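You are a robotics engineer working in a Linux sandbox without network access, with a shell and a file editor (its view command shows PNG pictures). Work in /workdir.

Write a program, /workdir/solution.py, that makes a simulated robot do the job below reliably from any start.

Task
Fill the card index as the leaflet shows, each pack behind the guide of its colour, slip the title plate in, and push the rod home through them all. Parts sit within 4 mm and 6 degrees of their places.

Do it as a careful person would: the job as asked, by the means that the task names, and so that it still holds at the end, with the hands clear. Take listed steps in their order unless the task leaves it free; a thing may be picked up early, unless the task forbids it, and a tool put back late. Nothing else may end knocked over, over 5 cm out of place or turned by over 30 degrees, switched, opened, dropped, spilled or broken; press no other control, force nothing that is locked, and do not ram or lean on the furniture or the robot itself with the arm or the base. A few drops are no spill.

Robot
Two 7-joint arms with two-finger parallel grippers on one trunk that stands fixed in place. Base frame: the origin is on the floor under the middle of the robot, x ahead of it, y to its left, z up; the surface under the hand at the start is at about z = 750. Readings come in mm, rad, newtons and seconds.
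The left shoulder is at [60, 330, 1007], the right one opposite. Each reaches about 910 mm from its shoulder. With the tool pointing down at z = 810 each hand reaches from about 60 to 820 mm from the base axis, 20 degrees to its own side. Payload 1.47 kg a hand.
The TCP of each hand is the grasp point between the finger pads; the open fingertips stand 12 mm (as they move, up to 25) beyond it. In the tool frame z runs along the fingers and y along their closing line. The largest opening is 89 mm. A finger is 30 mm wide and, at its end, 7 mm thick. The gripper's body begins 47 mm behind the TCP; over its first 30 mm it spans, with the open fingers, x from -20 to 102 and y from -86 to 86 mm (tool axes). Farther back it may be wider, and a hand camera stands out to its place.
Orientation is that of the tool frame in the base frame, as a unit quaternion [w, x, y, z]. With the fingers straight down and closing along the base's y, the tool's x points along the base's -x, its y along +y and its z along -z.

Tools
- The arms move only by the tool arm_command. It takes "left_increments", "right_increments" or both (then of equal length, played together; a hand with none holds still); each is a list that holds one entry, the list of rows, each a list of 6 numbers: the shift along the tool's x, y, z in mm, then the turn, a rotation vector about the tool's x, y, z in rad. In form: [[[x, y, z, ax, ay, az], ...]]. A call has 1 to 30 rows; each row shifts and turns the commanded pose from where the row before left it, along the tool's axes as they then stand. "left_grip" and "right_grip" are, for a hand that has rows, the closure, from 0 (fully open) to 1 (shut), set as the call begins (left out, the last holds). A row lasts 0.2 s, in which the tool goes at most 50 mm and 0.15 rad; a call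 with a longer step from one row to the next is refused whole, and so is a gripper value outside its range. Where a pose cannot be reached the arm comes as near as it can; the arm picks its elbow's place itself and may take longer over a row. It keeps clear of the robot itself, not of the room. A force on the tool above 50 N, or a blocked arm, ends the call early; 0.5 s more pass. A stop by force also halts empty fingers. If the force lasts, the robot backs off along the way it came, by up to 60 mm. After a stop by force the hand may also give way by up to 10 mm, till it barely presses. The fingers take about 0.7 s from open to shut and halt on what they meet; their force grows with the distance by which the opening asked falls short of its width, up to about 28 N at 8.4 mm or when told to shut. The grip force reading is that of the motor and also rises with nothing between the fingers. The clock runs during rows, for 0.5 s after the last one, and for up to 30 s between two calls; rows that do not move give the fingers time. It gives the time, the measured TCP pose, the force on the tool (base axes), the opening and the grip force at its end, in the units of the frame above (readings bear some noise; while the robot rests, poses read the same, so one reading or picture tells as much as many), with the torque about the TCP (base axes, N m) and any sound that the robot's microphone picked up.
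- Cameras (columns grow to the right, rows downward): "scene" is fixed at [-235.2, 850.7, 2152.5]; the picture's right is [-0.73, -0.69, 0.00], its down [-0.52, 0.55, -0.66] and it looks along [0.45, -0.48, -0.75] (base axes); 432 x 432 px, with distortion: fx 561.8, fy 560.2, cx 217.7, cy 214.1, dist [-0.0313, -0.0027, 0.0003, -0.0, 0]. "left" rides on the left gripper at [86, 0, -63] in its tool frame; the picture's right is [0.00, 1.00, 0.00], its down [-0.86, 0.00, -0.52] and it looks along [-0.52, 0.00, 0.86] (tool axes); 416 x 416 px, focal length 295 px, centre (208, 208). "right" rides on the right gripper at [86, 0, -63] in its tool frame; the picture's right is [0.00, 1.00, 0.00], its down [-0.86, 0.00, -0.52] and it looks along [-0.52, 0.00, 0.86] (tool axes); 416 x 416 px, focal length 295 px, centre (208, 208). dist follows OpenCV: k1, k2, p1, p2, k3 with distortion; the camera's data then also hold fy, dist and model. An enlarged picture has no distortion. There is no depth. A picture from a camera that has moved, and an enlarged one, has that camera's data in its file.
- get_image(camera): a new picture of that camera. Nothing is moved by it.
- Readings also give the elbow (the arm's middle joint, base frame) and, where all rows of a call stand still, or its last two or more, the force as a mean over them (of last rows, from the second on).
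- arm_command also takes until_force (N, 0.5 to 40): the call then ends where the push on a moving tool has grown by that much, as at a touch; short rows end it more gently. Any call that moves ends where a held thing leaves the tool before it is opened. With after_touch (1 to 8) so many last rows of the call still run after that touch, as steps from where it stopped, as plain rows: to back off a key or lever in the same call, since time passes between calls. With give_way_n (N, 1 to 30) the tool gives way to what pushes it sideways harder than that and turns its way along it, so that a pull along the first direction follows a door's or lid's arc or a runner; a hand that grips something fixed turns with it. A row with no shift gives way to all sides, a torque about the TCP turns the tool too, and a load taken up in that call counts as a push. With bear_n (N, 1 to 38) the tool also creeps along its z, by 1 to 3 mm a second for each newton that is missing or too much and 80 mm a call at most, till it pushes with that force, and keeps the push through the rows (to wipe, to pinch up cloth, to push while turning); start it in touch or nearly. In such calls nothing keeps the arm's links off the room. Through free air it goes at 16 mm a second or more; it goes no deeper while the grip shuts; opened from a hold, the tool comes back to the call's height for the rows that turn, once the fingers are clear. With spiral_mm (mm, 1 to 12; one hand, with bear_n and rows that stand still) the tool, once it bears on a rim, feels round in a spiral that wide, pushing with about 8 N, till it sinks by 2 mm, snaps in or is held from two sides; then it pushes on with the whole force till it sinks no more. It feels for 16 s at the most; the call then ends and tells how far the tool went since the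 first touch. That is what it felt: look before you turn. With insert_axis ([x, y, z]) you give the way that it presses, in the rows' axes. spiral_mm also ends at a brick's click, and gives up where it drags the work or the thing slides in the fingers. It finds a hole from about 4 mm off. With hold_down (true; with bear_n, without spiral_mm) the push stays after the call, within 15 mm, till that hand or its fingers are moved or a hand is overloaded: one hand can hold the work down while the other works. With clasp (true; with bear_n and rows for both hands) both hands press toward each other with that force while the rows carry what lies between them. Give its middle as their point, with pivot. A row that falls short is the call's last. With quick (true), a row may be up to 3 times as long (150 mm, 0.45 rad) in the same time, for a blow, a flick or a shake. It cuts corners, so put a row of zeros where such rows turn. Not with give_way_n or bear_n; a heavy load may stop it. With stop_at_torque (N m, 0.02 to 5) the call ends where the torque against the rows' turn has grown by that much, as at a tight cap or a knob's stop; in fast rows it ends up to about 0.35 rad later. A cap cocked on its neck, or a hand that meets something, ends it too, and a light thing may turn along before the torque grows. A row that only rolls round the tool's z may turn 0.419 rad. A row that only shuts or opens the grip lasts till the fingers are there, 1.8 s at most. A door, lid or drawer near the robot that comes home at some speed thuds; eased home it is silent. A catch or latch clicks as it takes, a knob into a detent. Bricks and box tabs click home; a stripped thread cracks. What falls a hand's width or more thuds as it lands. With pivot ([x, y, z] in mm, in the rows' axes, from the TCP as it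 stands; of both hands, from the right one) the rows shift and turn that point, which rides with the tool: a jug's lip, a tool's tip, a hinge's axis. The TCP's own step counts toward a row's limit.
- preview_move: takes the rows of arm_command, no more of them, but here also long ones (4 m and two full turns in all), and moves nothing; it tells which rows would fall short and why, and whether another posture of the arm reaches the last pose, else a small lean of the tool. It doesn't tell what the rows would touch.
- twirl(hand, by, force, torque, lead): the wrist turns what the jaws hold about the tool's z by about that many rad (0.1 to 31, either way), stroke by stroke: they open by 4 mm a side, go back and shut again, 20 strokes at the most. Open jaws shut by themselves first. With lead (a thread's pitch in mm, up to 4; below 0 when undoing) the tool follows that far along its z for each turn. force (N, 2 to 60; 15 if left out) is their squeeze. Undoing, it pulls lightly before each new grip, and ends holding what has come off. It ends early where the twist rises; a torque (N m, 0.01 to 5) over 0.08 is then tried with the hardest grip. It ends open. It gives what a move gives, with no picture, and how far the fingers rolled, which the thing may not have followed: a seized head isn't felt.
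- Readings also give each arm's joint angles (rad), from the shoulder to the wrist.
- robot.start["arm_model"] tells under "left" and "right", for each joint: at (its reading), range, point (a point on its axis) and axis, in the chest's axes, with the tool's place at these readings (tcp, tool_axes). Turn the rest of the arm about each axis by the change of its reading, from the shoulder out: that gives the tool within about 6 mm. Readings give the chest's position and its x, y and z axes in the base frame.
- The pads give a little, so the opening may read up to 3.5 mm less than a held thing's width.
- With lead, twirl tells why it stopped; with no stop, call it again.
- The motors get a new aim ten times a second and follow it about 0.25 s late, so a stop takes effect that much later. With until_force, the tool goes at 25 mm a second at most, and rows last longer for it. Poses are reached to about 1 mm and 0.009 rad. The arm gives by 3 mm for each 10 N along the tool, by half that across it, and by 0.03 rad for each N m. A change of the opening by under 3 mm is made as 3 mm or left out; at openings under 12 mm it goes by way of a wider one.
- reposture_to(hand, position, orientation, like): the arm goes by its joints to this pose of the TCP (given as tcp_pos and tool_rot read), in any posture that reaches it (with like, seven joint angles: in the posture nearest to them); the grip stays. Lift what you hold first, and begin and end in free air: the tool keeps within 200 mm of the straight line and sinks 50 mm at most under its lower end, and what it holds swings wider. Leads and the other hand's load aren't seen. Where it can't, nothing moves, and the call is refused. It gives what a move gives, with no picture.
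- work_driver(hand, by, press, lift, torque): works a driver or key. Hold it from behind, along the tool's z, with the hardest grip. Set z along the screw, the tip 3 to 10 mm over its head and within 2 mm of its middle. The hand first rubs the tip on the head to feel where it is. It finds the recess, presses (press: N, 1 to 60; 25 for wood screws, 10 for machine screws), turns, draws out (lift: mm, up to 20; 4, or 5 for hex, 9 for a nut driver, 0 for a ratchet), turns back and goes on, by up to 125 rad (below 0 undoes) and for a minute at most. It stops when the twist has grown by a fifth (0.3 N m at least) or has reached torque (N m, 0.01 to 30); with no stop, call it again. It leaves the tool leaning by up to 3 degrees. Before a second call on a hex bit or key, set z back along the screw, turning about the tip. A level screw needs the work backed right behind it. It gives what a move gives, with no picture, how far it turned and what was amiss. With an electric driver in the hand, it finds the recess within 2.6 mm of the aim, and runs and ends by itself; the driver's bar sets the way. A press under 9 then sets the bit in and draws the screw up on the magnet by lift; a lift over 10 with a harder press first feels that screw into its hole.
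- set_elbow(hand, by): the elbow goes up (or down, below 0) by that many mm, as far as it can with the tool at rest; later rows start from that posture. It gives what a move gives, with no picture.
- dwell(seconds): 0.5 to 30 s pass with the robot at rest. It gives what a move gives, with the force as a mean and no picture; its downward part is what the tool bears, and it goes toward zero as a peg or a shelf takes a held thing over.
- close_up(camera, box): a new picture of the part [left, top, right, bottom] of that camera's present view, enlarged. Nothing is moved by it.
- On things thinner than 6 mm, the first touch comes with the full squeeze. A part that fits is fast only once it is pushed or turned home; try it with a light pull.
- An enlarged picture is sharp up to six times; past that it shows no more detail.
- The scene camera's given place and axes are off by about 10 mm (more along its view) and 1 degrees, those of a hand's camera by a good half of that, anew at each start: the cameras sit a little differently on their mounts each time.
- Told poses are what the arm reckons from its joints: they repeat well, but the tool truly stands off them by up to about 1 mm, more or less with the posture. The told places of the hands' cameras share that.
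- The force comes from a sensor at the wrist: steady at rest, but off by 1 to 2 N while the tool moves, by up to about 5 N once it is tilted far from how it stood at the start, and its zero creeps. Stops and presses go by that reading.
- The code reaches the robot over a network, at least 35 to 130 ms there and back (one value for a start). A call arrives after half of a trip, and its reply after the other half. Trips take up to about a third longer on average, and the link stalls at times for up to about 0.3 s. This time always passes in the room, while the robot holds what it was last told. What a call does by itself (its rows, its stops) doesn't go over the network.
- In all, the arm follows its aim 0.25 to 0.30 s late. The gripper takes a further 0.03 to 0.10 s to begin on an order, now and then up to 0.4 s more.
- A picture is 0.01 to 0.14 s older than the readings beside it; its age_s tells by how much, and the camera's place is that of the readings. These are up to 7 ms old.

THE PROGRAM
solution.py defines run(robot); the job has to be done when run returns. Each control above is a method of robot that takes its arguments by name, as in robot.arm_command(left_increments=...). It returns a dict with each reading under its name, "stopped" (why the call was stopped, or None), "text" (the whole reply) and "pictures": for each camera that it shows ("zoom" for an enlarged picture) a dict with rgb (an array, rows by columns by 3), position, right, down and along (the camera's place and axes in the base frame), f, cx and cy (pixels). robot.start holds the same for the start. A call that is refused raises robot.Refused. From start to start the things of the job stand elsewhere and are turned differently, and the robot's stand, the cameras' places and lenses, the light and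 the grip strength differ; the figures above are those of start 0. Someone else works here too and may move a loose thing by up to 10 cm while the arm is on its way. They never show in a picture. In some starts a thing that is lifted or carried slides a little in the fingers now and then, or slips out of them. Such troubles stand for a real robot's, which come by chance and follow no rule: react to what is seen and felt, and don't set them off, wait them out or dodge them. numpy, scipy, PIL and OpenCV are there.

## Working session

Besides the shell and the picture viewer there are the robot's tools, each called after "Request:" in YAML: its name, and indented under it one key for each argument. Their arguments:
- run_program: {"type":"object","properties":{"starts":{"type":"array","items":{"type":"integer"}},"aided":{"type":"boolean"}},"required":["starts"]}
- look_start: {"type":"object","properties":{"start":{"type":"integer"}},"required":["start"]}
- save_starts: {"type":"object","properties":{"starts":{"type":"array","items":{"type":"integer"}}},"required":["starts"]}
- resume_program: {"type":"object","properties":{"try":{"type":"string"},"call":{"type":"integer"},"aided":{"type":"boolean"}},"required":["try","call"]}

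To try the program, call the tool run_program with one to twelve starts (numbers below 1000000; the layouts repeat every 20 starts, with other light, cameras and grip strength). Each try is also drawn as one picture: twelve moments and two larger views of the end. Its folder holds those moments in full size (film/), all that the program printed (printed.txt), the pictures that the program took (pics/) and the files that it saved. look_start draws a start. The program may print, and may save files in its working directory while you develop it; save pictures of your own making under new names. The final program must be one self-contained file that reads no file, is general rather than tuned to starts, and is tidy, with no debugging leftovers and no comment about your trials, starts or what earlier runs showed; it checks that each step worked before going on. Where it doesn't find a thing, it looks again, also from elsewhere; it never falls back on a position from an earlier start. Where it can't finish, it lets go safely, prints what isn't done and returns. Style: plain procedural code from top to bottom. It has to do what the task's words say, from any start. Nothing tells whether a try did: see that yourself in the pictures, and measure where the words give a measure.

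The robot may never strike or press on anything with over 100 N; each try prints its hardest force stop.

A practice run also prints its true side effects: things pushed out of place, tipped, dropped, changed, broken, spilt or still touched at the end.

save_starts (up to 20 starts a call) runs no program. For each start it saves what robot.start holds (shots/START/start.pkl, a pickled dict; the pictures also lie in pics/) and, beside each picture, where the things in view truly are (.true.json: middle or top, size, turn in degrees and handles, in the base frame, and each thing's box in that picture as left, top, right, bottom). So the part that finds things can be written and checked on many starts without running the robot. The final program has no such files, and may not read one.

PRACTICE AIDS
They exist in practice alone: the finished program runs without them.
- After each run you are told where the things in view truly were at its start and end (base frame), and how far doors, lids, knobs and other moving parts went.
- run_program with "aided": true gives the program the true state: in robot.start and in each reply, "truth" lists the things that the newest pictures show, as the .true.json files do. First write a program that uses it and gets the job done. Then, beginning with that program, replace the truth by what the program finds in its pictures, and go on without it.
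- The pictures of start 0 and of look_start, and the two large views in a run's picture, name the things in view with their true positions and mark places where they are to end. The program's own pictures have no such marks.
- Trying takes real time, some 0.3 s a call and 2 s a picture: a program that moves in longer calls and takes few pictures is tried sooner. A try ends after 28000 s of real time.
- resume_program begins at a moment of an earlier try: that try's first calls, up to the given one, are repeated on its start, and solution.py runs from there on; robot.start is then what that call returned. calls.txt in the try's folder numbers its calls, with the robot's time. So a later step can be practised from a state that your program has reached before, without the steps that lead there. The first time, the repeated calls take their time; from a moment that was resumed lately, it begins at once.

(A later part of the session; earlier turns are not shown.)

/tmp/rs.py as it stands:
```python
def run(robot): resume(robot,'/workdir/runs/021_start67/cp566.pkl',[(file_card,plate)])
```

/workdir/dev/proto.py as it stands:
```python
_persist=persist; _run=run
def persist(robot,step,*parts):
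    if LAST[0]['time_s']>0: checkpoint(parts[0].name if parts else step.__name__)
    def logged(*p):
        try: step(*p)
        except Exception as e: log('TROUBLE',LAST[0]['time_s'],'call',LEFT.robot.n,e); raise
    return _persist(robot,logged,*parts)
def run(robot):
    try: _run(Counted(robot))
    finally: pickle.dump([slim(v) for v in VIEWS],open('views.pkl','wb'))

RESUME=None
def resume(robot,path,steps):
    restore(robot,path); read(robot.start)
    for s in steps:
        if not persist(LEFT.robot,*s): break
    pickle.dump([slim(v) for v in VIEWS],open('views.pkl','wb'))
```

Request:
run_program:
  starts: [60,66,68,69,70,71]

```text
start 60: the program ran to its end; ended at 1092 s after 650 calls; force stops 0; side effects: none; picture: runs/023_start60/film.png
truly, at the start (base frame, mm): index case middle [610.0, 67.0, 794.0], turned 104.0 degrees; index pack middle [492.0, 299.0, 795.0], turned -2.0 degrees; tab guide middle [558.0, -321.0, 805.0], turned 17.0 degrees; index pack middle [487.0, 191.0, 795.0], turned -2.0 degrees; tab guide middle [529.0, -230.0, 805.0], turned 17.0 degrees; index pack middle [494.0, 371.0, 795.0], turned -2.0 degrees; tab guide middle [568.0, -352.0, 805.0], turned 17.0 degrees; index pack middle [489.0, 227.0, 795.0], turned -2.0 degrees; tab guide middle [520.0, -199.0, 805.0], turned 17.0 degrees; index pack middle [493.0, 335.0, 795.0], turned -2.0 degrees; tab guide middle [549.0, -291.0, 805.0], turned 17.0 degrees; index pack middle [490.0, 263.0, 795.0], turned -2.0 degrees; tab guide middle [539.0, -260.0, 805.0], turned 17.0 degrees; back stop middle [662.0, 247.0, 785.0], turned -39.0 degrees; title plate middle [510.0, -169.0, 778.0], turned 17.0 degrees; brass rod middle [752.0, -264.0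, 770.0], turned -21.0 degrees
truly, at the end (base frame, mm): index case middle [500.0, -2.0, 794.0], turned -90.0 degrees; index pack middle [431.0, -2.0, 795.0], turned -90.0 degrees; tab guide middle [416.0, -2.0, 805.0], turned -90.0 degrees; index pack middle [458.0, -3.0, 795.0], turned -90.0 degrees; tab guide middle [444.0, -2.0, 805.0], turned -90.0 degrees; index pack middle [487.0, -2.0, 795.0], turned -90.0 degrees; tab guide middle [473.0, -2.0, 805.0], turned -90.0 degrees; index pack middle [515.0, -1.0, 795.0], turned -90.0 degrees; tab guide middle [501.0, -2.0, 805.0], turned -90.0 degrees; index pack middle [543.0, -1.0, 795.0], turned -90.0 degrees; tab guide middle [529.0, -1.0, 805.0], turned -90.0 degrees; index pack middle [570.0, -1.0, 795.0], turned -90.0 degrees; tab guide middle [557.0, -1.0, 805.0], turned -90.0 degrees; back stop middle [590.0, -1.0, 793.0], turned -90.0 degrees; title plate middle [395.0, -2.0, 819.0], turned -90.0 degrees; brass rod middle [492.0, -2.0, 769.0], turned -89.0 degrees
Trouble: the right hand did not get there (stopped in row 5 (right hand): the held thing left the tool; the commanded pose is now the measured one)
The card index is filled.

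start 66: the simulator could not run this start; take another

start 68: the program ran to its end; ended at 1114 s after 673 calls; force stops 0; side effects: none; picture: runs/023_start68/film.png
truly, at the start (base frame, mm): index case middle [498.0, 44.0, 794.0], turned 56.0 degrees; index pack middle [374.0, 462.0, 795.0], turned 6.0 degrees; tab guide middle [336.0, -281.0, 805.0], turned -16.0 degrees; index pack middle [384.0, 354.0, 795.0], turned 6.0 degrees; tab guide middle [362.0, -188.0, 805.0], turned -16.0 degrees; index pack middle [366.0, 533.0, 795.0], turned 6.0 degrees; tab guide middle [327.0, -312.0, 805.0], turned -16.0 degrees; index pack middle [381.0, 390.0, 795.0], turned 6.0 degrees; tab guide middle [370.0, -158.0, 805.0], turned -16.0 degrees; index pack middle [370.0, 498.0, 795.0], turned 6.0 degrees; tab guide middle [345.0, -250.0, 805.0], turned -16.0 degrees; index pack middle [377.0, 426.0, 795.0], turned 6.0 degrees; tab guide middle [353.0, -219.0, 805.0], turned -16.0 degrees; back stop middle [527.0, 423.0, 785.0], turned 4.0 degrees; title plate middle [379.0, -127.0, 778.0], turned -16.0 degrees; brass rod middle [521.0, -269.0, 770.0], turned -3.0 degrees
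truly, at the end (base frame, mm): index case middle [483.0, 6.0, 794.0], turned -90.0 degrees; index pack middle [413.0, 6.0, 795.0], turned -90.0 degrees; tab guide middle [400.0, 7.0, 805.0], turned -90.0 degrees; index pack middle [441.0, 7.0, 795.0], turned -90.0 degrees; tab guide middle [427.0, 6.0, 805.0], turned -90.0 degrees; index pack middle [470.0, 6.0, 795.0], turned -90.0 degrees; tab guide middle [456.0, 6.0, 805.0], turned -90.0 degrees; index pack middle [498.0, 5.0, 795.0], turned -90.0 degrees; tab guide middle [483.0, 6.0, 805.0], turned -90.0 degrees; index pack middle [526.0, 5.0, 795.0], turned -90.0 degrees; tab guide middle [512.0, 6.0, 805.0], turned -90.0 degrees; index pack middle [554.0, 6.0, 795.0], turned -90.0 degrees; tab guide middle [540.0, 6.0, 805.0], turned -90.0 degrees; back stop middle [573.0, 5.0, 793.0], turned -90.0 degrees; title plate middle [378.0, 6.0, 819.0], turned -90.0 degrees; brass rod middle [475.0, 6.0, 769.0], turned -90.0 degrees
The card index is filled.

start 69: the simulator could not run this start; take another

start 70: the program ran to its end; ended at 1046 s after 639 calls; force stops 0; side effects: none; picture: runs/023_start70/film.png
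truly, at the start (base frame, mm): index case middle [594.0, -15.0, 794.0], turned -92.0 degrees; index pack middle [512.0, 291.0, 795.0], turned 11.0 degrees; tab guide middle [602.0, -364.0, 805.0], turned 35.0 degrees; index pack middle [532.0, 185.0, 795.0], turned 11.0 degrees; tab guide middle [548.0, -285.0, 805.0], turned 35.0 degrees; index pack middle [499.0, 362.0, 795.0], turned 11.0 degrees; tab guide middle [620.0, -391.0, 805.0], turned 35.0 degrees; index pack middle [525.0, 220.0, 795.0], turned 11.0 degrees; tab guide middle [529.0, -259.0, 805.0], turned 35.0 degrees; index pack middle [505.0, 326.0, 795.0], turned 11.0 degrees; tab guide middle [584.0, -338.0, 805.0], turned 35.0 degrees; index pack middle [519.0, 255.0, 795.0], turned 11.0 degrees; tab guide middle [566.0, -312.0, 805.0], turned 35.0 degrees; back stop middle [738.0, 263.0, 785.0], turned -19.0 degrees; title plate middle [511.0, -233.0, 778.0], turned 35.0 degrees; brass rod middle [737.0, -241.0, 770.0], turned -1.0 degrees
truly, at the end (base frame, mm): index case middle [523.0, -2.0, 794.0], turned -90.0 degrees; index pack middle [454.0, -1.0, 795.0], turned -90.0 degrees; tab guide middle [440.0, -2.0, 805.0], turned -90.0 degrees; index pack middle [482.0, -3.0, 795.0], turned -90.0 degrees; tab guide middle [467.0, -2.0, 805.0], turned -90.0 degrees; index pack middle [510.0, -2.0, 795.0], turned -90.0 degrees; tab guide middle [496.0, -2.0, 805.0], turned -90.0 degrees; index pack middle [538.0, -1.0, 795.0], turned -90.0 degrees; tab guide middle [524.0, -2.0, 805.0], turned -90.0 degrees; index pack middle [566.0, -1.0, 795.0], turned -90.0 degrees; tab guide middle [552.0, -1.0, 805.0], turned -90.0 degrees; index pack middle [594.0, -2.0, 795.0], turned -90.0 degrees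; tab guide middle [580.0, -1.0, 805.0], turned -90.0 degrees; back stop middle [614.0, -1.0, 793.0], turned -90.0 degrees; title plate middle [418.0, -2.0, 819.0], turned -90.0 degrees; brass rod middle [516.0, -2.0, 769.0], turned -90.0 degrees
The card index is filled.

start 71: the program ran to its end; ended at 1022 s after 644 calls; force stops 0; side effects: none; picture: runs/023_start71/film.png
truly, at the start (base frame, mm): index case middle [672.0, -26.0, 794.0], turned -34.0 degrees; index pack middle [518.0, 346.0, 795.0], turned 32.0 degrees; tab guide middle [477.0, -214.0, 805.0], turned 4.0 degrees; index pack middle [574.0, 254.0, 795.0], turned 32.0 degrees; tab guide middle [471.0, -118.0, 805.0], turned 4.0 degrees; index pack middle [480.0, 407.0, 795.0], turned 32.0 degrees; tab guide middle [480.0, -246.0, 805.0], turned 4.0 degrees; index pack middle [556.0, 284.0, 795.0], turned 32.0 degrees; tab guide middle [469.0, -86.0, 805.0], turned 4.0 degrees; index pack middle [499.0, 376.0, 795.0], turned 32.0 degrees; tab guide middle [475.0, -182.0, 805.0], turned 4.0 degrees; index pack middle [537.0, 315.0, 795.0], turned 32.0 degrees; tab guide middle [473.0, -150.0, 805.0], turned 4.0 degrees; back stop middle [721.0, 202.0, 785.0], turned -40.0 degrees; title plate middle [467.0, -55.0, 778.0], turned 4.0 degrees; brass rod middle [793.0, -325.0, 770.0], turned -2.0 degrees
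truly, at the end (base frame, mm): index case middle [481.0, 78.0, 794.0], turned -91.0 degrees; index pack middle [411.0, 79.0, 795.0], turned -91.0 degrees; tab guide middle [398.0, 80.0, 805.0], turned -91.0 degrees; index pack middle [439.0, 78.0, 795.0], turned -91.0 degrees; tab guide middle [426.0, 79.0, 805.0], turned -91.0 degrees; index pack middle [468.0, 79.0, 795.0], turned -90.0 degrees; tab guide middle [454.0, 79.0, 805.0], turned -91.0 degrees; index pack middle [496.0, 79.0, 795.0], turned -91.0 degrees; tab guide middle [482.0, 79.0, 805.0], turned -91.0 degrees; index pack middle [524.0, 79.0, 795.0], turned -91.0 degrees; tab guide middle [510.0, 79.0, 805.0], turned -91.0 degrees; index pack middle [551.0, 78.0, 795.0], turned -91.0 degrees; tab guide middle [538.0, 78.0, 805.0], turned -91.0 degrees; back stop middle [571.0, 78.0, 793.0], turned -91.0 degrees; title plate middle [376.0, 79.0, 819.0], turned -90.0 degrees; brass rod middle [473.0, 78.0, 769.0], turned -91.0 degrees
The card index is filled.
```

```bash
cd /workdir && ls && ls runs | tail -30 && wc -l src/*.py && cat dev/mk.sh dev/rs.sh
```

```text
__pycache__
dev
pics
runs
shots
solution.py
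src
start0
v
011_start6
012_start20
012_start21
013_start22
014_start22
015_start22
016_start22
017_start22
018_start23
018_start25
019_start40
019_start41
019_start44
019_start46
019_start47
019_start48
019_start49
019_start50
020_start23
021_start60
021_start61
021_start64
021_start67
022_start67
023_start60
023_start66
023_start68
023_start69
023_start70
023_start71
   69 src/a_geom.py
  116 src/b_shapes.py
  200 src/c_fit.py
  173 src/d_arms.py
  103 src/e_things.py
  145 src/f_survey.py
   79 src/g_case.py
  126 src/h_cards.py
  113 src/i_rod.py
   30 src/j_run.py
 1154 total
#!/bin/bash
cd /workdir
if [ -z "$1" ]; then cat src/*.py > solution.py; else cat src/*.py dev/hooks.py dev/draw.py "$@" > solution.py; fi
python3 -m py_compile solution.py && wc -l solution.py
#!/bin/bash
# rs.sh RUN CALL 'steps'
cd /workdir; echo "def run(robot): resume(robot,'/workdir/runs/$1/cp$2.pkl',$3)" > /tmp/rs.py; dev/mk.sh dev/trace.py dev/proto.py /tmp/rs.py
```

```bash
cd /workdir && cat src/a_geom.py src/b_shapes.py src/c_fit.py
```

```text
"""Fills the card index: back stop, six packs with their guides, title plate, rod.

Lengths are in mm and angles in degrees unless said otherwise. A pose is a 4 x 4 matrix in
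the base frame. Every thing has its own frame: x across it, y from its front to its back, z up.
"""
from itertools import product
from types import SimpleNamespace

import cv2
import numpy as np
from scipy.ndimage import gaussian_filter1d
from scipy.optimize import least_squares, linear_sum_assignment
from scipy.spatial.transform import Rotation

# ---------------------------------------------------------------- poses

X, Y, Z = np.eye(3)


def turn(axis, degrees):
    return Rotation.from_rotvec(np.radians(degrees) * axis).as_matrix()


def pose(place=(0, 0, 0), axes=np.eye(3)):
    T = np.eye(4)
    T[:3, :3], T[:3, 3] = axes, place
    return T


def inverse(T):
    return pose(-T[:3, :3].T @ T[:3, 3], T[:3, :3].T)


def apply(T, points):
    return np.asarray(points, float) @ T[:3, :3].T + T[:3, 3]


def shifted(T, by):
    return pose(T[:3, 3] + by, T[:3, :3])


def nudged(T, step):
    """T moved by three shifts and three turns in its own axes."""
    return T @ pose(step[:3], Rotation.from_rotvec(step[3:]).as_matrix())


def between(A, B):
    """The step that nudges A to B."""
    D = inverse(A) @ B
    return np.r_[D[:3, 3], Rotation.from_matrix(D[:3, :3]).as_rotvec()]


def apart(A, B):
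    """Distance (mm) and angle (degrees) between two poses."""
    step = between(A, B)
    return np.linalg.norm(step[:3]), np.degrees(np.linalg.norm(step[3:]))


def yaw_of(T):
    return np.degrees(np.arctan2(T[1, 0], T[0, 0]))


def wrap(degrees):
    return (degrees + 180) % 360 - 180


def spread(x, y, z, about_x, about_y, about_z):
    """An uncertainty in mm and degrees along a thing's own axes."""
    return np.r_[x, y, z, np.radians([about_x, about_y, about_z])]


# ---------------------------------------------------------------- shapes

def block(x0, x1, y0, y1, z0, z1):
    return np.sort([[x0, y0, z0], [x1, y1, z1]], axis=0).astype(float)


def both_sides(x0, x1, y0, y1, z0, z1):
    return [block(x0, x1, y0, y1, z0, z1), block(-x0, -x1, y0, y1, z0, z1)]


def inside(blocks, points):
    points = points[:, None]
    return ((points > blocks[:, 0]) & (points < blocks[:, 1])).all(2).any(1)


def stroke(start, end, radius=0.0, step=3.0):
    """Rows of point, direction and radius along an edge; a radius makes it a round bar's outline."""
    start, end = np.array(start, float), np.array(end, float)
    length = np.linalg.norm(end - start)
    count = max(1, round(length / step))
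    points = start + np.outer((np.arange(count) + 0.5) / count, end - start)
    return np.c_[points, np.tile(np.r_[(end - start) / length, radius], (count, 1))]


def creases(blocks, axes=(0, 1, 2), step=3.0):
    """The edges of a solid that is made of blocks."""
    blocks, edges = np.array(blocks), []
    for corners in blocks:
        for a in axes:
            e, f, g = np.roll(np.eye(3), -a, axis=0)
            for i, j in np.ndindex(2, 2):
                foot = corners[i] * f + corners[j] * g
                edge = stroke(foot + corners[0] * e, foot + corners[1] * e, step=step)
                filled = sum(inside(blocks, edge[:, :3] + u * f + v * g) * 1
                             for u in (-0.1, 0.1) for v in (-0.1, 0.1))
                edges.append(edge[filled % 2 == 1])
    return np.vstack(edges)


def bar(y0, y1, radius, step=3.0):
    return np.vstack([stroke((0, y0, 0), (0, y1, 0), r, step) for r in (radius, -radius)])


def ring(y, radius):
    rim = [turn(Y, angle) @ (radius, y, 0) for angle in range(0, 361, 18)]
    return np.vstack([stroke(start, end) for start, end in zip(rim, rim[1:])])


def shape_of(blocks, *edges):
    return SimpleNamespace(blocks=np.array(blocks), edges=np.vstack(edges or [creases(blocks)]))


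def bounds(shape):
    return np.array([shape.blocks[:, 0].min(0), shape.blocks[:, 1].max(0)])


def core(shape, count):
    """Points scattered through the inside of a shape."""
    random, sizes = np.random.default_rng(0), shape.blocks[:, 1] - shape.blocks[:, 0]
    chosen = random.choice(len(sizes), count, p=sizes.prod(1) / sizes.prod(1).sum())
    return shape.blocks[chosen, 0] + random.uniform(0.15, 0.85, (count, 3)) * sizes[chosen]


def slab(width, thickness, height):
    return block(-width / 2, width / 2, -thickness / 2, thickness / 2, 0, height)


def case_shape():
    walls = [block(-61.4, 61.4, 0, 12, 0, 87.8), block(-61.4, 61.4, 201.4, 213.4, 0, 59.8),
             block(-53.6, 53.6, 12, 201.4, 0, 8.3), *both_sides(53.6, 61.4, 12, 201.4, 0, 51.6)]
    ribs = [rib for y in np.r_[12.2 + 28 * np.arange(7), 21.4 + 28 * np.arange(6)]
            for rib in both_sides(48, 53.6, y, y + 6, 8.3, 46.5)]
    holder = [block(-34, 34, -5.8, 0, 45, 49), *both_sides(31, 34, -5.8, 0, 49, 76),
              *both_sides(26, 31, -5.8, -3.4, 49, 74)]
    rib_edges = creases(ribs, axes=[2], step=6)
    return shape_of(walls + ribs + holder, creases(walls), creases(holder),
                    rib_edges[abs(rib_edges[:, 0]) < 50])


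def guide_shape(tab):
    body = slab(105, 2.4, 77.5)
    return shape_of([body, block(tab - 14, tab + 14, -1.2, 1.2, 77.5, 94)])


def stand_shape(half_length, slots, slot_width):
    sides = [slot[1, 3] + side * slot_width / 2 for slot in slots for side in (-1, 1)]
    ends = np.reshape([-half_length, *sides, half_length], (-1, 2))
    return shape_of([block(-58, 58, -half_length, half_length, 0, 8), *[block(-58, 58, *y, 8, 26) for y in ends]])


def rod_shape():
    return shape_of([block(-1.7, 1.7, -95, 117.5, -1.7, 1.7), block(-6.3, 6.3, -117.2, -100, -6.3, 6.3)],
                    bar(-94, 113, 2.4), bar(-115.5, -102, 9, step=1.5), bar(-99, -95, 6, step=1.5),
                    ring(-115.5, 9), ring(-102, 9), ring(-117.5, 7))


def joined(*members):
    """One shape from several, each given with its pose in the whole."""
    blocks = [np.sort(apply(T, shape.blocks), axis=1) for shape, T in members]
    edges = [np.c_[apply(T, shape.edges[:, :3]), shape.edges[:, 3:6] @ T[:3, :3].T, shape.edges[:, 6]]
             for shape, T in members]
    return shape_of(np.vstack(blocks), *edges)


RACK_SLOTS = [pose((0, 36 * k - 90, 8)) for k in range(6)]
SORTER_SLOTS = [pose((0, 32 * k - 96, 8)) for k in range(7)]
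CASE = case_shape()
RACK = stand_shape(110, RACK_SLOTS, 13.5)
SORTER = stand_shape(116, SORTER_SLOTS, 3.4)
PACK = shape_of([slab(105, 12, 74)])
STOP = shape_of([slab(105, 14, 70)])
PLATE = shape_of([slab(60, 2.4, 40)])
ROD = rod_shape()
CRADLE = shape_of([block(-15, 15, -90, 90, 0, 6), *both_sides(3, 15, -86, -74, 6, 23), *both_sides(3, 15, 74, 86, 6, 23)])


# ---------------------------------------------------------------- fitting shapes to pictures

def shades(logs):
    """Brightness, red over blue, and green over both."""
    r, g, b = np.moveaxis(logs, 2, 0)
    return np.dstack([(r + g + b) / 3, r - b, g - (r + b) / 2])


def view_of(picture, eye):
    """A picture taken from the camera pose `eye`: `tones` serve for edges, `colours` are against the table's."""
    rgb = np.asarray(picture['rgb'], np.float32)
    smooth = cv2.GaussianBlur(rgb, (0, 0), 0.5)
    colours = shades(np.log(smooth + 4))
    colours -= np.median(colours[colours[..., 0] >= np.percentile(colours[..., 0], 60)], axis=0)
    return SimpleNamespace(rgb=rgb, tones=shades(np.log(smooth + 20)) * np.float32([1, 0.7, 0.8]), colours=colours,
                           eye=eye, f=picture['f'], hands=[], centre=np.array([picture['cx'], picture['cy']]) - 0.5)


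def project(view, points):
    """Pixels of these points, and which of them lie in the picture."""
    local = apply(inverse(view.eye), points)
    pixels = view.f * local[..., :2] / np.maximum(local[..., 2:], 1) + view.centre
    rows, columns = view.rgb.shape[:2]
    return pixels, (local[..., 2] > 20) & ((pixels > 3) & (pixels < (columns - 4, rows - 4))).all(-1)


def pick_up(image, pixels):
    return cv2.remap(image, pixels.astype(np.float32), None, cv2.INTER_LINEAR,
                     borderMode=cv2.BORDER_REPLICATE)


def unhidden(view, points, solids):
    """Which points the camera sees past the solids, each a pair of shape and pose."""
    seen = project(view, points)[1]
    for shape, T in list(solids) + view.hands:
        starts = apply(inverse(T), points[seen])[:, None]
        rays = apply(inverse(T), view.eye[:3, 3]) - starts + 1e-9
        a, b = (shape.blocks[:, 0] + 0.1 - starts) / rays, (shape.blocks[:, 1] - 0.1 - starts) / rays
        enter, leave = np.minimum(a, b).max(2), np.maximum(a, b).min(2)
        seen[seen] = ~((enter < leave) & (leave > 0) & (enter < 1)).any(1)
    return seen


def trace(view, shape, T, others):
    """The visible edge points: pixels, normals, and how a nudge of the shape moves them across."""
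    points, along, radius = shape.edges[:, :3], shape.edges[:, 3:6], shape.edges[:, 6:]
    rays = points - apply(inverse(T), view.eye[:3, 3])
    across = np.cross(along, rays / np.linalg.norm(rays, axis=1, keepdims=True))
    slant = np.linalg.norm(across, axis=1, keepdims=True) + 1e-9
    points = points + radius * across / slant
    keep = unhidden(view, apply(T, points), [(shape, T), *others]) & (slant[:, 0] > 0.2)
    points, across = points[keep], (across / slant)[keep]
    to_eye = inverse(view.eye) @ T
    planes = across @ to_eye[:3, :3].T
    flat = np.linalg.norm(planes[:, :2], axis=1, keepdims=True)
    scale = view.f / apply(to_eye, points)[:, 2:] / flat
    return (project(view, apply(T, points))[0], planes[:, :2] / flat,
            scale * np.c_[across, np.cross(points, across)])


def edge_peaks(view, pixels, normals, offsets):
    """Strength (0 to 1) and exact offset of the picture's edges along each normal."""
    line = pixels[:, None] + offsets[:, None] * normals[:, None]
    sideways = normals[:, None, ::-1] * (1, -1)
    profile = sum(pick_up(view.tones, line + k * sideways) for k in (-1.4, 0, 1.4)) / 3
    slope = np.linalg.norm(gaussian_filter1d(profile, 1.1, axis=1, order=1), axis=2) * 2
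    before, after = np.roll(slope, 1, 1), np.roll(slope, -1, 1)
    peak = (slope > before) & (slope >= after)
    peak[:, [0, -1]] = False
    exact = offsets + 0.25 * (before - after) / np.minimum(before + after - 2 * slope, -1e-9) * peak
    return peak * slope ** 2 / (slope ** 2 + 0.025 ** 2), exact


def measure_edges(views, shape, T, others, reach):
    offsets = np.arange(-reach, reach + 0.1, 0.5)
    found = []
    for view in views:
        pixels, normals, gains = trace(view, shape, T, others)
        if len(pixels):
            found.append((gains, *edge_peaks(view, pixels, normals, offsets)))
    return [np.vstack(column) for column in zip(*found)]


def search(views, shape, T, others, slack):
    """The nudge, within the slack, that lays the most model edges on picture edges."""
    reach = 60
    found = measure_edges(views, shape, T, others, reach)
    if not found:
        return np.zeros(6)
    random = np.random.default_rng(0)
    chosen = random.permutation(len(found[0]))[:400]
    gains, peaks = found[0][chosen], found[1][chosen]
    first = np.arange(len(gains)) * peaks.shape[1] + 2 * reach
    stiffness = gains.T @ gains / len(gains)
    steps = np.vstack([np.zeros(6), random.normal(size=(2500, 6)) * slack * 1.2])
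    widest = np.clip(np.sqrt(np.diag(stiffness) @ slack ** 2) / 3, 1.0, 4.0)
    for width in np.geomspace(widest, 0.7, 7):
        near = np.minimum(gaussian_filter1d(peaks, 2 * width, axis=1) * 5 * width, 1)
        near -= 0.6 * gaussian_filter1d(near, 6 * width, axis=1)
        cells = first + np.clip(np.rint(2 * steps @ gains.T), -2 * reach, 2 * reach).astype(int)
        score = near.ravel()[cells].mean(1) - 0.004 * ((steps / slack) ** 2).sum(1)
        best = steps[np.argsort(-score)[:50]]
        scatter = np.linalg.inv(stiffness / (0.6 * width) ** 2 + np.diag(4 / slack ** 2))
        tries = random.multivariate_normal(np.zeros(6), scatter, (20, 50)) * random.random((20, 50, 1)) * 1.5
        steps = np.vstack([best, (best + tries).reshape(-1, 6)])
    return steps[0]


def fit(views, shape, guess, slack, others=()):
    """The shape's pose in these views, near the guess, and the share of its edges that is seen there."""
    T = nudged(guess, search(views, shape, guess, others, slack))
    share = 0.0
    for width in (1.5, 1.0, 0.7, 0.6):
        found = measure_edges(views, shape, T, others, 5)
        if not found or len(found[0]) < 12:
            return guess, 0.0
        gains, peaks, offsets = found
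        step, moved = np.zeros(6), between(guess, T)
        for _ in range(4):
            match = peaks * np.exp(-0.5 * ((offsets - (gains @ step)[:, None]) / width) ** 2)
            best = np.arange(len(gains)), match.argmax(1)
            weighted = gains.T * match[best]
            step = np.linalg.solve(weighted @ gains + np.diag(2 / slack ** 2),
                                   weighted @ offsets[best] - 2 * moved / slack ** 2)
        T, share = nudged(T, step), match[best].mean()
    return T, share


# ---------------------------------------------------------------- finding shapes anywhere on the table

PAINTS = {'wood': (-0.7, 0.55, 0), 'brass': (-0.7, 1.0, 0.28), 'black': (-1.6, -0.05, 0), 'red': (-0.9, 1.05, -0.27),
          'orange': (-0.9, 0.95, 0.05), 'green': (-0.9, 0, 0.3), 'pink': (-0.9, 0.33, -0.24),
          'blue': (-0.9, -0.47, 0), 'yellow': (-0.9, 0.85, 0.27), 'grey': (-0.9, 0.03, 0)}
TABLE = 750.0
CELL = 3.0
GRID = np.dstack(np.meshgrid(np.arange(150, 1000, CELL), np.arange(-650, 700, CELL), indexing='ij'))


def likeness(colours, paint):
    return np.exp(-0.5 * (((colours - PAINTS[paint]) / (0.8, 0.27, 0.1)) ** 2).sum(-1))


def painted(views, shape, T, paint, others=()):
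    """How well (0 to 1) the pictures show this paint where the shape would be."""
    points, samples = apply(T, core(shape, 400)), [[0.0]]
    for view in views:
        pixels = project(view, points[unhidden(view, points, others)])[0]
        if len(pixels):
            samples.append(likeness(pick_up(view.colours, pixels[None])[0], paint))
    return np.concatenate(samples).mean()


def ground_plan(views, height, paint=None):
    """A level plane at this height: its likeness to the paint, or else its edges, each as its doubled angle."""
    points = np.dstack([GRID, np.full(GRID.shape[:2], height)])
    total, count = 0, 0
    for view in views:
        pixels = project(view, points)[0]
        seen = unhidden(view, points.reshape(-1, 3), ()).reshape(GRID.shape[:2])
        if paint:
            plan = likeness(pick_up(view.colours, pixels), paint)
        else:
            flat = pick_up(cv2.GaussianBlur(view.tones, (0, 0), 0.6), pixels)
            edges = ((cv2.Sobel(flat, -1, 0, 1) + 1j * cv2.Sobel(flat, -1, 1, 0)) ** 2).sum(2)
            plan = edges / (abs(edges) + 0.3 ** 2)
        total, count = total + seen * plan, count + seen
    return (total / np.maximum(count, min(len(views), 1.5))).astype(np.complex64)


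def sweep(views, shape, paint, others):
    """The likeliest poses of a shape on a free part of the table, by its level edges and its paint, if any."""
    sky = SimpleNamespace(eye=pose((0, 0, 5000), turn(X, 180)), f=1.0, centre=50, rgb=np.zeros((100, 100)), hands=[])
    edges = shape.edges[(shape.edges[:, 5] == 0) & (shape.edges[:, 2] > 3)]
    edges = edges[unhidden(sky, edges[:, :3] + 0.3 * Z, [(shape, pose())])]
    edges = edges[np.random.default_rng(0).permutation(len(edges))[:120]]
    inner = core(shape, len(edges) // 4 if paint else 0)
    margin = int(np.linalg.norm(bounds(shape), axis=1).max() / CELL) + 5
    levels = {z: np.pad(ground_plan(views, TABLE + z), margin) for z in set(edges[:, 2].round())}
    plans = [levels[z] for z in edges[:, 2].round()]
    if paint:
        plans += [np.pad(ground_plan(views, TABLE + inner[:, 2].mean(), paint), margin)] * len(inner)
    rows, columns = GRID.shape[:2]
    yaws = np.arange(-180.0, 180, 3)
    scores = np.zeros((len(yaws), rows, columns), np.float32)
    for score, yaw in zip(scores, yaws):
        cells = np.rint(np.vstack([edges[:, :3], inner]) @ turn(Z, yaw).T / CELL).astype(int) + margin
        normals = np.exp(-2j * (np.arctan2(edges[:, 4], edges[:, 3]) + np.radians(yaw + 90)))
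        for plan, (i, j, _), weight in zip(plans, cells, np.complex64([*normals, *[1.5] * len(inner)])):
            score += (plan[i:i + rows, j:j + columns] * weight).real
    ground = np.c_[GRID.reshape(-1, 2), np.full(rows * columns, TABLE + 4)]
    for other, T in others:
        scores[:, inside(bounds(other)[None], apply(inverse(T), ground)).reshape(rows, columns)] = 0
    poses = []
    for _ in range(6):
        k, i, j = np.unravel_index(scores.argmax(), scores.shape)
        poses.append(pose((*GRID[i, j], TABLE), turn(Z, yaws[k])))
        scores[abs(wrap(yaws - yaws[k])) < 15, max(i - 5, 0):i + 6, max(j - 5, 0):j + 6] = 0
    return poses
```

```bash
cd /workdir && cat src/d_arms.py src/e_things.py src/f_survey.py
```

```text
# ---------------------------------------------------------------- the arms

STILL = [0.0] * 6
MOUNT = pose((86.1, 0, -63), turn(Y, -31.13) @ turn(Z, 90))
LEFT = SimpleNamespace(name='left', side=1)
RIGHT = SimpleNamespace(name='right', side=-1)


class Trouble(Exception):
    """A step that did not work."""


def connect(robot):
    chest = pose(robot.start['chest position'], np.array(robot.start['chest axes']).T)
    for arm, other in ((LEFT, RIGHT), (RIGHT, LEFT)):
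        model = robot.start['arm_model'][arm.name]
        axes = np.array(model['axis']) @ chest[:3, :3].T
        arm.robot, arm.other, arm.mount = robot, other, MOUNT
        arm.zero, arm.range = np.array(model['at']), np.array(model['range'])
        arm.points = apply(chest, model['point'])
        arm.axes = axes / np.linalg.norm(axes, axis=1, keepdims=True)
        arm.tool_at_zero = chest @ pose(model['tcp'], np.array(model['tool_axes']).T)
    read(robot.start)
    LEFT.aim, RIGHT.aim = LEFT.tool, RIGHT.tool


def read(reply):
    """Notes a reply's readings and tells why its call was stopped, if it was."""
    for arm in (LEFT, RIGHT):
        if arm.name + '_tcp_pos' in reply:
            axes = Rotation.from_quat(reply[arm.name + '_tool_rot'], scalar_first=True).as_matrix()
            arm.tool = pose(reply[arm.name + '_tcp_pos'], axes)
            arm.force = np.array(reply[arm.name + '_ft_force'], float)
            arm.opening = reply[arm.name + '_grip_width']
            arm.joints = np.array(reply[arm.name + '_joint angles'])
    return reply['stopped']


def pointing(heading, lean=0.0):
    """Tool axes with the camera facing this way; a lean tips the fingers toward where it faces."""
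    return turn(Z, heading) @ turn(Y, 180 - lean)


def solve_joints(arm, goal, twist):
    """Joint angles that reach the goal with this twist of the upper arm, and the elbow's place."""
    joints, free = np.array([0.5, 0, twist, 1.5, 0, 1.3, 0]), [0, 1, 3, 4, 5, 6]
    for _ in range(50):
        T, points, axes = np.eye(4), [], []
        turns = Rotation.from_rotvec(arm.axes * (joints - arm.zero)[:, None]).as_matrix()
        for point, axis, R in zip(arm.points, arm.axes, turns):
            points.append(apply(T, point))
            axes.append(T[:3, :3] @ axis)
            T = T @ pose(point - R @ point, R)
        T = T @ arm.tool_at_zero
        miss = np.r_[(goal - T)[:3, 3] / 300, Rotation.from_matrix(goal[:3, :3] @ T[:3, :3].T).as_rotvec()]
        if abs(miss).max() < 1e-3:
            return joints, points[3]
        gains = np.c_[np.cross(axes, T[:3, 3] - np.array(points)) / 300, axes][free].T
        step = gains.T @ np.linalg.solve(gains @ gains.T + 1e-3 * np.eye(6), miss)
        joints[free] += step * min(1, 0.4 / abs(step).max())
        joints[6] = np.radians(wrap(np.degrees(joints[6])))
        joints[:6] = np.clip(joints[:6], arm.range[:6, 0] + 0.05, arm.range[:6, 1] - 0.05)
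    return None, None


def posture(arm, goal):
    """Joint angles for the goal that keep the elbow tucked in and the wrist off its stop, or None."""
    for twist in (0, 0.3, 0.6):
        joints, elbow = solve_joints(arm, goal, twist)
        if joints is None:
            return None
        if arm.side * (elbow[1] - arm.points[0, 1]) < 70 and abs(joints[6]) < arm.range[6, 1] - 0.15:
            return joints
    return None


def rows_between(start, goal, pace):
    """Rows for a straight move, at `pace` mm a row with turns to match."""
    rotation = between(start, goal)[3:]
    shift = (goal - start)[:3, 3]
    count = int(max(np.linalg.norm(shift) / pace, np.linalg.norm(rotation) / min(0.14, pace / 200))) + 1
    axes = start[:3, :3] @ Rotation.from_rotvec(np.outer(np.arange(count), rotation / count)).as_matrix()
    return [np.r_[R.T @ shift / count, rotation / count].tolist() for R in axes]


def play(arm, rows, **options):
    for first in range(0, len(rows), 30):
        stopped = read(arm.robot.arm_command(**{arm.name + '_increments': [rows[first:first + 30]]}, **options))
        if stopped:
            return stopped
    return None


def glide(arm, *goals, pace=40, **options):
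    """Moves straight through the goals; tells why it stopped short, if it did.

    Rows add to the commanded pose, `arm.aim`, which the measured one only roughly follows."""
    rows = [row for start, goal in zip((arm.aim, *goals), goals) for row in rows_between(start, goal, pace)]
    stopped = play(arm, rows + [STILL], **options)
    precise = not stopped and apart(arm.aim, goals[-1])[0] < 60 and apart(arm.tool, goals[-1])[0] < 1.5
    arm.aim = nudged(goals[-1], 0.3 * between(goals[-1], arm.tool)) if precise else arm.tool
    return stopped or ('out of reach' if apart(arm.tool, goals[-1])[0] > 6 else None)


def move(arm, *goals, pace=40):
    """A move through free air."""
    stopped = glide(arm, *goals, pace=pace)
    if stopped:
        raise Trouble(f'the {arm.name} hand did not get there ({stopped})')


def settle(arm, goal, tip=(0, 0, 0)):
    """Comes down to the goal, and again if the tool's point `tip` is off: the joints ignore tiny steps."""
    move(arm, goal, pace=15)
    for _ in range(3):
        if np.linalg.norm((apply(arm.tool, tip) - apply(goal, tip))[:2]) < 0.55:
            return
        move(arm, shifted(goal, 6 * Z), goal, pace=4)


def swing(arm, goal):
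    """A wide move by the joints to a place high over the table."""
    rise(arm)
    joints = posture(arm, goal)
    if joints is None:
        raise Trouble(f'out of the {arm.name} arm\'s reach')
    quaternion = Rotation.from_matrix(goal[:3, :3]).as_quat(scalar_first=True)
    stopped = read(arm.robot.reposture_to(hand=arm.name, position=goal[:3, 3].tolist(),
                                          orientation=quaternion.tolist(), like=joints.tolist()))
    arm.aim = arm.tool
    if stopped:
        raise Trouble(f'the {arm.name} arm was stopped ({stopped})')


def rise(arm):
    if arm.tool[2, 3] < 990:
        move(arm, shifted(arm.aim, (1000 - arm.aim[2, 3]) * Z), pace=25)


def set_jaws(arm, opening):
    play(arm, [STILL] * 2, **{arm.name + '_grip': float(np.clip(1 - (opening + 1) / 90, 0, 1)) if opening else 1.0})


def hand_shape(arm, whole):
    gap = max(arm.opening, 0) / 2
    tip = 25 - 13 * (gap / 44.5) ** 2
    fingers = [block(-17, 17, side * gap, side * (gap + 15), -47, tip + 2) for side in (1, -1)]
    return SimpleNamespace(blocks=np.array(fingers + [block(-40, 105, -60, 60, -250, -47)] * whole))


def look(arm, at=None):
    """A picture from this hand: the whole view, or enlarged to just hold the points `at`."""
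    read(arm.robot.dwell(seconds=0.5))
    eye = arm.tool @ arm.mount
    lens = arm.robot.start['pictures'][arm.name]
    size = len(lens['rgb'])
    side = size
    if at is not None:
        local = apply(inverse(eye), at)
        pixels = np.clip(lens['f'] * local[:, :2] / np.maximum(local[:, 2:], 1) + (lens['cx'], lens['cy']), 0, size)
        side = np.clip(np.ptp(pixels, axis=0).max() + 30, size / 4, size)
    if side > 0.9 * size:
        picture = arm.robot.get_image(camera=arm.name)['pictures'][arm.name]
    else:
        corner = np.clip((pixels.min(0) + pixels.max(0) - side) / 2, 0, size - side)
        box = np.r_[corner, corner + side].round().tolist()
        picture = arm.robot.close_up(camera=arm.name, box=box)['pictures']['zoom']
    view = view_of(picture, eye)
    view.arm, view.tool = arm, arm.tool
    view.hands = [(hand_shape(arm, False), arm.tool), (hand_shape(arm.other, True), arm.other.tool)]
    return view


# ---------------------------------------------------------------- the things of the job

FINGERTIP = 24.0
CARRY = 120.0
COLOURS = ('orange', 'green', 'pink', 'blue', 'yellow', 'grey')  # as in the leaflet, from the back to the front
TABS = (37.5, 22.5, 7.5, -7.5, -22.5, -37.5)
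PACK_GRIPS = (0, 3.5, -11.5, -26.5, 26.5, 11.5)  # clear of the tab behind


def thing(name, shape, paint, base=None, local=None, **more):
    """`local` is its pose on its `base`: a stand, the case, an arm, or None for the room."""
    return SimpleNamespace(name=name, shape=shape, paint=paint, base=base, local=local, **more)


def card(name, shape, paint, base, local, seat, grip_x, lowest, lean=0):
    """A part that is held by its faces at the top; `lowest` is how far down the fingertips may go in the case."""
    _, thickness, height = np.ptp(bounds(shape), axis=0)
    grip = pose((grip_x, 0, height - 11), pointing(180, lean)) @ pose(-FINGERTIP * Z)
    return thing(name, shape, paint, base, local, seat=pose(seat), grip=grip, thickness=thickness, lowest=lowest,
                 tries=-1)


case = thing('case', CASE, 'wood')
rack = thing('rack', RACK, None)
sorter = thing('sorter', SORTER, None)
cradle = thing('cradle', CRADLE, 'wood')
rod = thing('rod', ROD, 'brass', cradle, pose((0, -7, 20)))
stop = card('back stop', STOP, 'black', None, None, (0, 193.6, 8), 0, 65, lean=-18)
plate = card('title plate', PLATE, 'red', sorter, SORTER_SLOTS[6], (0, -1.7, 49), 0, 89.5)
packs = [card(f'{colour} pack', PACK, colour, rack, RACK_SLOTS[k], (0, 173.8 - 28 * k, 8), PACK_GRIPS[k], 88 if k else 80)
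         for k, colour in enumerate(COLOURS)]
guides = [card(f'{colour} guide', guide_shape(tab), colour, sorter, SORTER_SLOTS[k], (0, 159.8 - 28 * k, 8), tab, 89.5)
          for k, (colour, tab) in enumerate(zip(COLOURS, TABS))]
CARDS = [stop, *[part for pair in zip(packs, guides) for part in pair], plate]
THINGS = [case, rack, sorter, cradle, rod, *CARDS]


def where(item):
    """A thing's pose in the room, or None if it has not been found."""
    if item.base is None:
        return item.local
    base = item.base.tool if in_hand(item) else where(item.base)
    return None if base is None else base @ item.local


def put(item, T, base=None):
    item.base, item.local = base, pose()
    item.local = T if base is None else inverse(where(item)) @ T


def in_hand(item):
    return item.base is LEFT or item.base is RIGHT


def riders(item):
    return [part for part in THINGS if part.base is item]


def loaded(item):
    return joined((item.shape, pose()), *[(part.shape, part.local) for part in riders(item)])


def scenery(*but):
    """Everything else that has been found, as solids that may hide an edge."""
    return [(item.shape, where(item)) for item in THINGS
            if where(item) is not None and not any(item is other for other in but)]


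def corners(item):
    low, high = bounds(item.shape)
    return apply(where(item), [np.where(pick, high, low) for pick in np.ndindex(2, 2, 2)])


def upright(T, about=(0, 0, 0)):
    """The pose stood upright about one of its points."""
    axes = turn(Z, yaw_of(T))
    return pose(apply(T, about) - axes @ about, axes)


def grasp(arm, item, goal, grip, height, width):
    """Comes down over a thing from this height, shuts the jaws on it and checks their opening."""
    opening = arm.opening
    settle(arm, shifted(goal, height * Z), FINGERTIP * Z)
    if glide(arm, goal, pace=3, until_force=4):
        raise Trouble(f'the fingers met something at the {item.name}')
    set_jaws(arm, 0)
    if abs(arm.opening - width) > 1.5:
        set_jaws(arm, opening)
        raise Trouble(f'the fingers missed the {item.name}')
    item.home = item.base, item.local
    item.base, item.local, item.arm = arm, inverse(grip), arm


def let_go(arm):
    """Lowers what the hand holds until it bears on something, and opens."""
    for item in riders(arm):
        if arm.opening > 1:
            glide(arm, shifted(arm.aim, (TABLE - corners(item)[:, 2].min()) * Z), pace=5, until_force=6)
        set_jaws(arm, arm.opening + 15)
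        put(item, where(item))
    rise(arm)


# ---------------------------------------------------------------- looking over the table

def rest(arm):
    """Takes a hand high over its own side of the table, well away from the case."""
    across = 0 if where(case) is None else arm.side * apply(where(case), (0, 107, 0))[1]
    place = (450, arm.side * np.clip(across + 330, 290, 460), 1100)
    if riders(arm):
        rise(arm)
        move(arm, pose(place, arm.aim[:3, :3]))
    else:
        swing(arm, pose(place, pointing(180, -10)))


def aimed(arm, target, axes, distance):
    """The tool pose from which this hand's camera looks at the target."""
    return pose(target - apply(pose(axes=axes) @ arm.mount, distance * Z), axes)


def overview(ahead=490):
    """Pictures of the whole table from the hands that are free."""
    views = []
    for arm in sorted((RIGHT, LEFT), key=lambda arm: arm.tool[0, 3], reverse=True):
        rest(arm)
    for arm in (RIGHT, LEFT):
        if not riders(arm):
            for y in (370, 110):
                glide(arm, pose((ahead, y * arm.side, 1180), pointing(180, -35)))
                views.append(look(arm))
            rest(arm)
    return views


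def best_match(item, views, slack):
    """The likeliest pose on the table for a thing with all that it carries, and its merit (0 if unlikely)."""
    shape = loaded(item)
    middle = pose(bounds(item.shape).mean(0))
    half_turn = middle @ pose(axes=turn(Z, 180)) @ inverse(middle)
    mark = plate if plate.base is item else rod if rod.base is item else item
    guesses = sweep(views, shape, item.paint, scenery(item, *riders(item)))
    options = []
    for guess in guesses + [T @ half_turn for T in guesses[:3]]:
        if (item is rack or item is stop) and abs(yaw_of(guess)) > 90:
            guess = guess @ half_turn
        T, share = fit(views, shape, guess, slack)
        tint = painted(views, mark.shape, T if mark is item else T @ mark.local, mark.paint) if mark.paint else 1
        options.append((T, share * np.sqrt(tint) * (share > 0.42 and tint > 0.12)))
    return max(options, key=lambda option: option[1])


def locate(item, views=None):
    """Finds a thing in these views, or else in new ones from here and there."""
    for ahead in (490, 400, 560):
        views = views or overview(ahead)
        if LEFT.mount is MOUNT:
            options = [best_match(item, [view for view in views if view.arm is arm], spread(5, 5, 5, 0.6, 0.6, 2))
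                       for arm in (LEFT, RIGHT)]
        else:
            options = [best_match(item, views, spread(4, 4, 1, 0.2, 0.2, 2))]
        T, merit = max(options, key=lambda option: option[1])
        if merit > 0:
            put(item, pose((*T[:2, 3], TABLE), turn(Z, yaw_of(T))))
            return views
        views = None
    raise Trouble(f'the {item.name} is nowhere to be seen')


def calibrate(arm):
    """Finds how the camera really sits on the hand, from views of the case all round."""
    middle = pose((0, 107, 40))
    target = (case.local @ middle)[:3, 3]
    tools, sightings, reach = [], [], swing
    rest(arm.other)
    for heading in (-105, -35, 35, 105):
        goal = aimed(arm, target, turn(Y, -20) @ pointing(180 - 30 * arm.side + heading), 310)
        if posture(arm, goal) is None:
            continue
        reach(arm, goal)
        view, reach = look(arm), glide
        T, share = fit([view], CASE, case.local, spread(7, 7, 7, 1, 1, 2))
        if share > 0.55:
            tools.append(arm.tool)
            sightings.append(inverse(view.eye) @ T @ middle)
    if len(tools) < 3:
        raise Trouble(f'the {arm.name} camera could not be checked against the case')

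    def misfit(x):
        T = nudged(case.local, (x[6], x[7], 0, 0, 0, x[8])) @ middle
        return np.ravel([between(T, tool @ nudged(MOUNT, x[:6]) @ seen) / spread(0.3, 0.3, 0.4, 0.2, 0.2, 0.1)
                         for tool, seen in zip(tools, sightings)])

    x = least_squares(misfit, np.zeros(9), loss='soft_l1', x_scale='jac').x
    arm.mount = nudged(MOUNT, x[:6])
    case.local = nudged(case.local, (x[6], x[7], 0, 0, 0, x[8]))


def sort_out(parts, views):
    """Tells by their colours which part stands in which slot of a stand."""
    slots = [(part.local, where(part), scenery(part)) for part in parts]
    match = np.array([[painted(views, part.shape, T, part.paint, others) for _, T, others in slots] for part in parts])
    rows, columns = linear_sum_assignment(np.log(match + 0.01), maximize=True)
    if match[rows, columns].min() < 0.08:
        raise Trouble('the colours cannot be told apart')
    for part, column in zip(parts, columns):
        part.local = slots[column][0]


def survey():
    """Finds everything on the table and checks both cameras."""
    views = locate(case)
    for arm in (RIGHT, LEFT):
        if arm.mount is MOUNT:
            calibrate(arm)
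    for view in views:
        view.eye = view.tool @ view.arm.mount
    for item in (rack, sorter, cradle, stop):
        views = locate(item, views)
    sort_out(packs, views)
    sort_out(guides, views)


def track(view):
    """Measures the case anew; if it is gone, finds it and has the step begun again."""
    T, share = fit([view], CASE, upright(case.local), spread(3, 3, 1, 0.15, 0.15, 1.2), scenery(case))
    if share < 0.48:
        locate(case)
        raise Trouble('the case was not where it had stood')
    case.local = T


def look_on(arm, points):
    """A picture from the hand that only watches, brought in line with the working hand's by the case."""
    view = look(arm, points)
    T, share = fit([view], CASE, case.local, spread(2.5, 2.5, 1.5, 0.3, 0.3, 0.5), scenery(case))
    if share < 0.45:
        locate(case)
        raise Trouble('the case was not where it had stood')
    view.eye = case.local @ inverse(T) @ view.eye
    return view


def seek(item):
    """After a slip: looks where the thing has come down."""
    item.base, item.local = item.home
```

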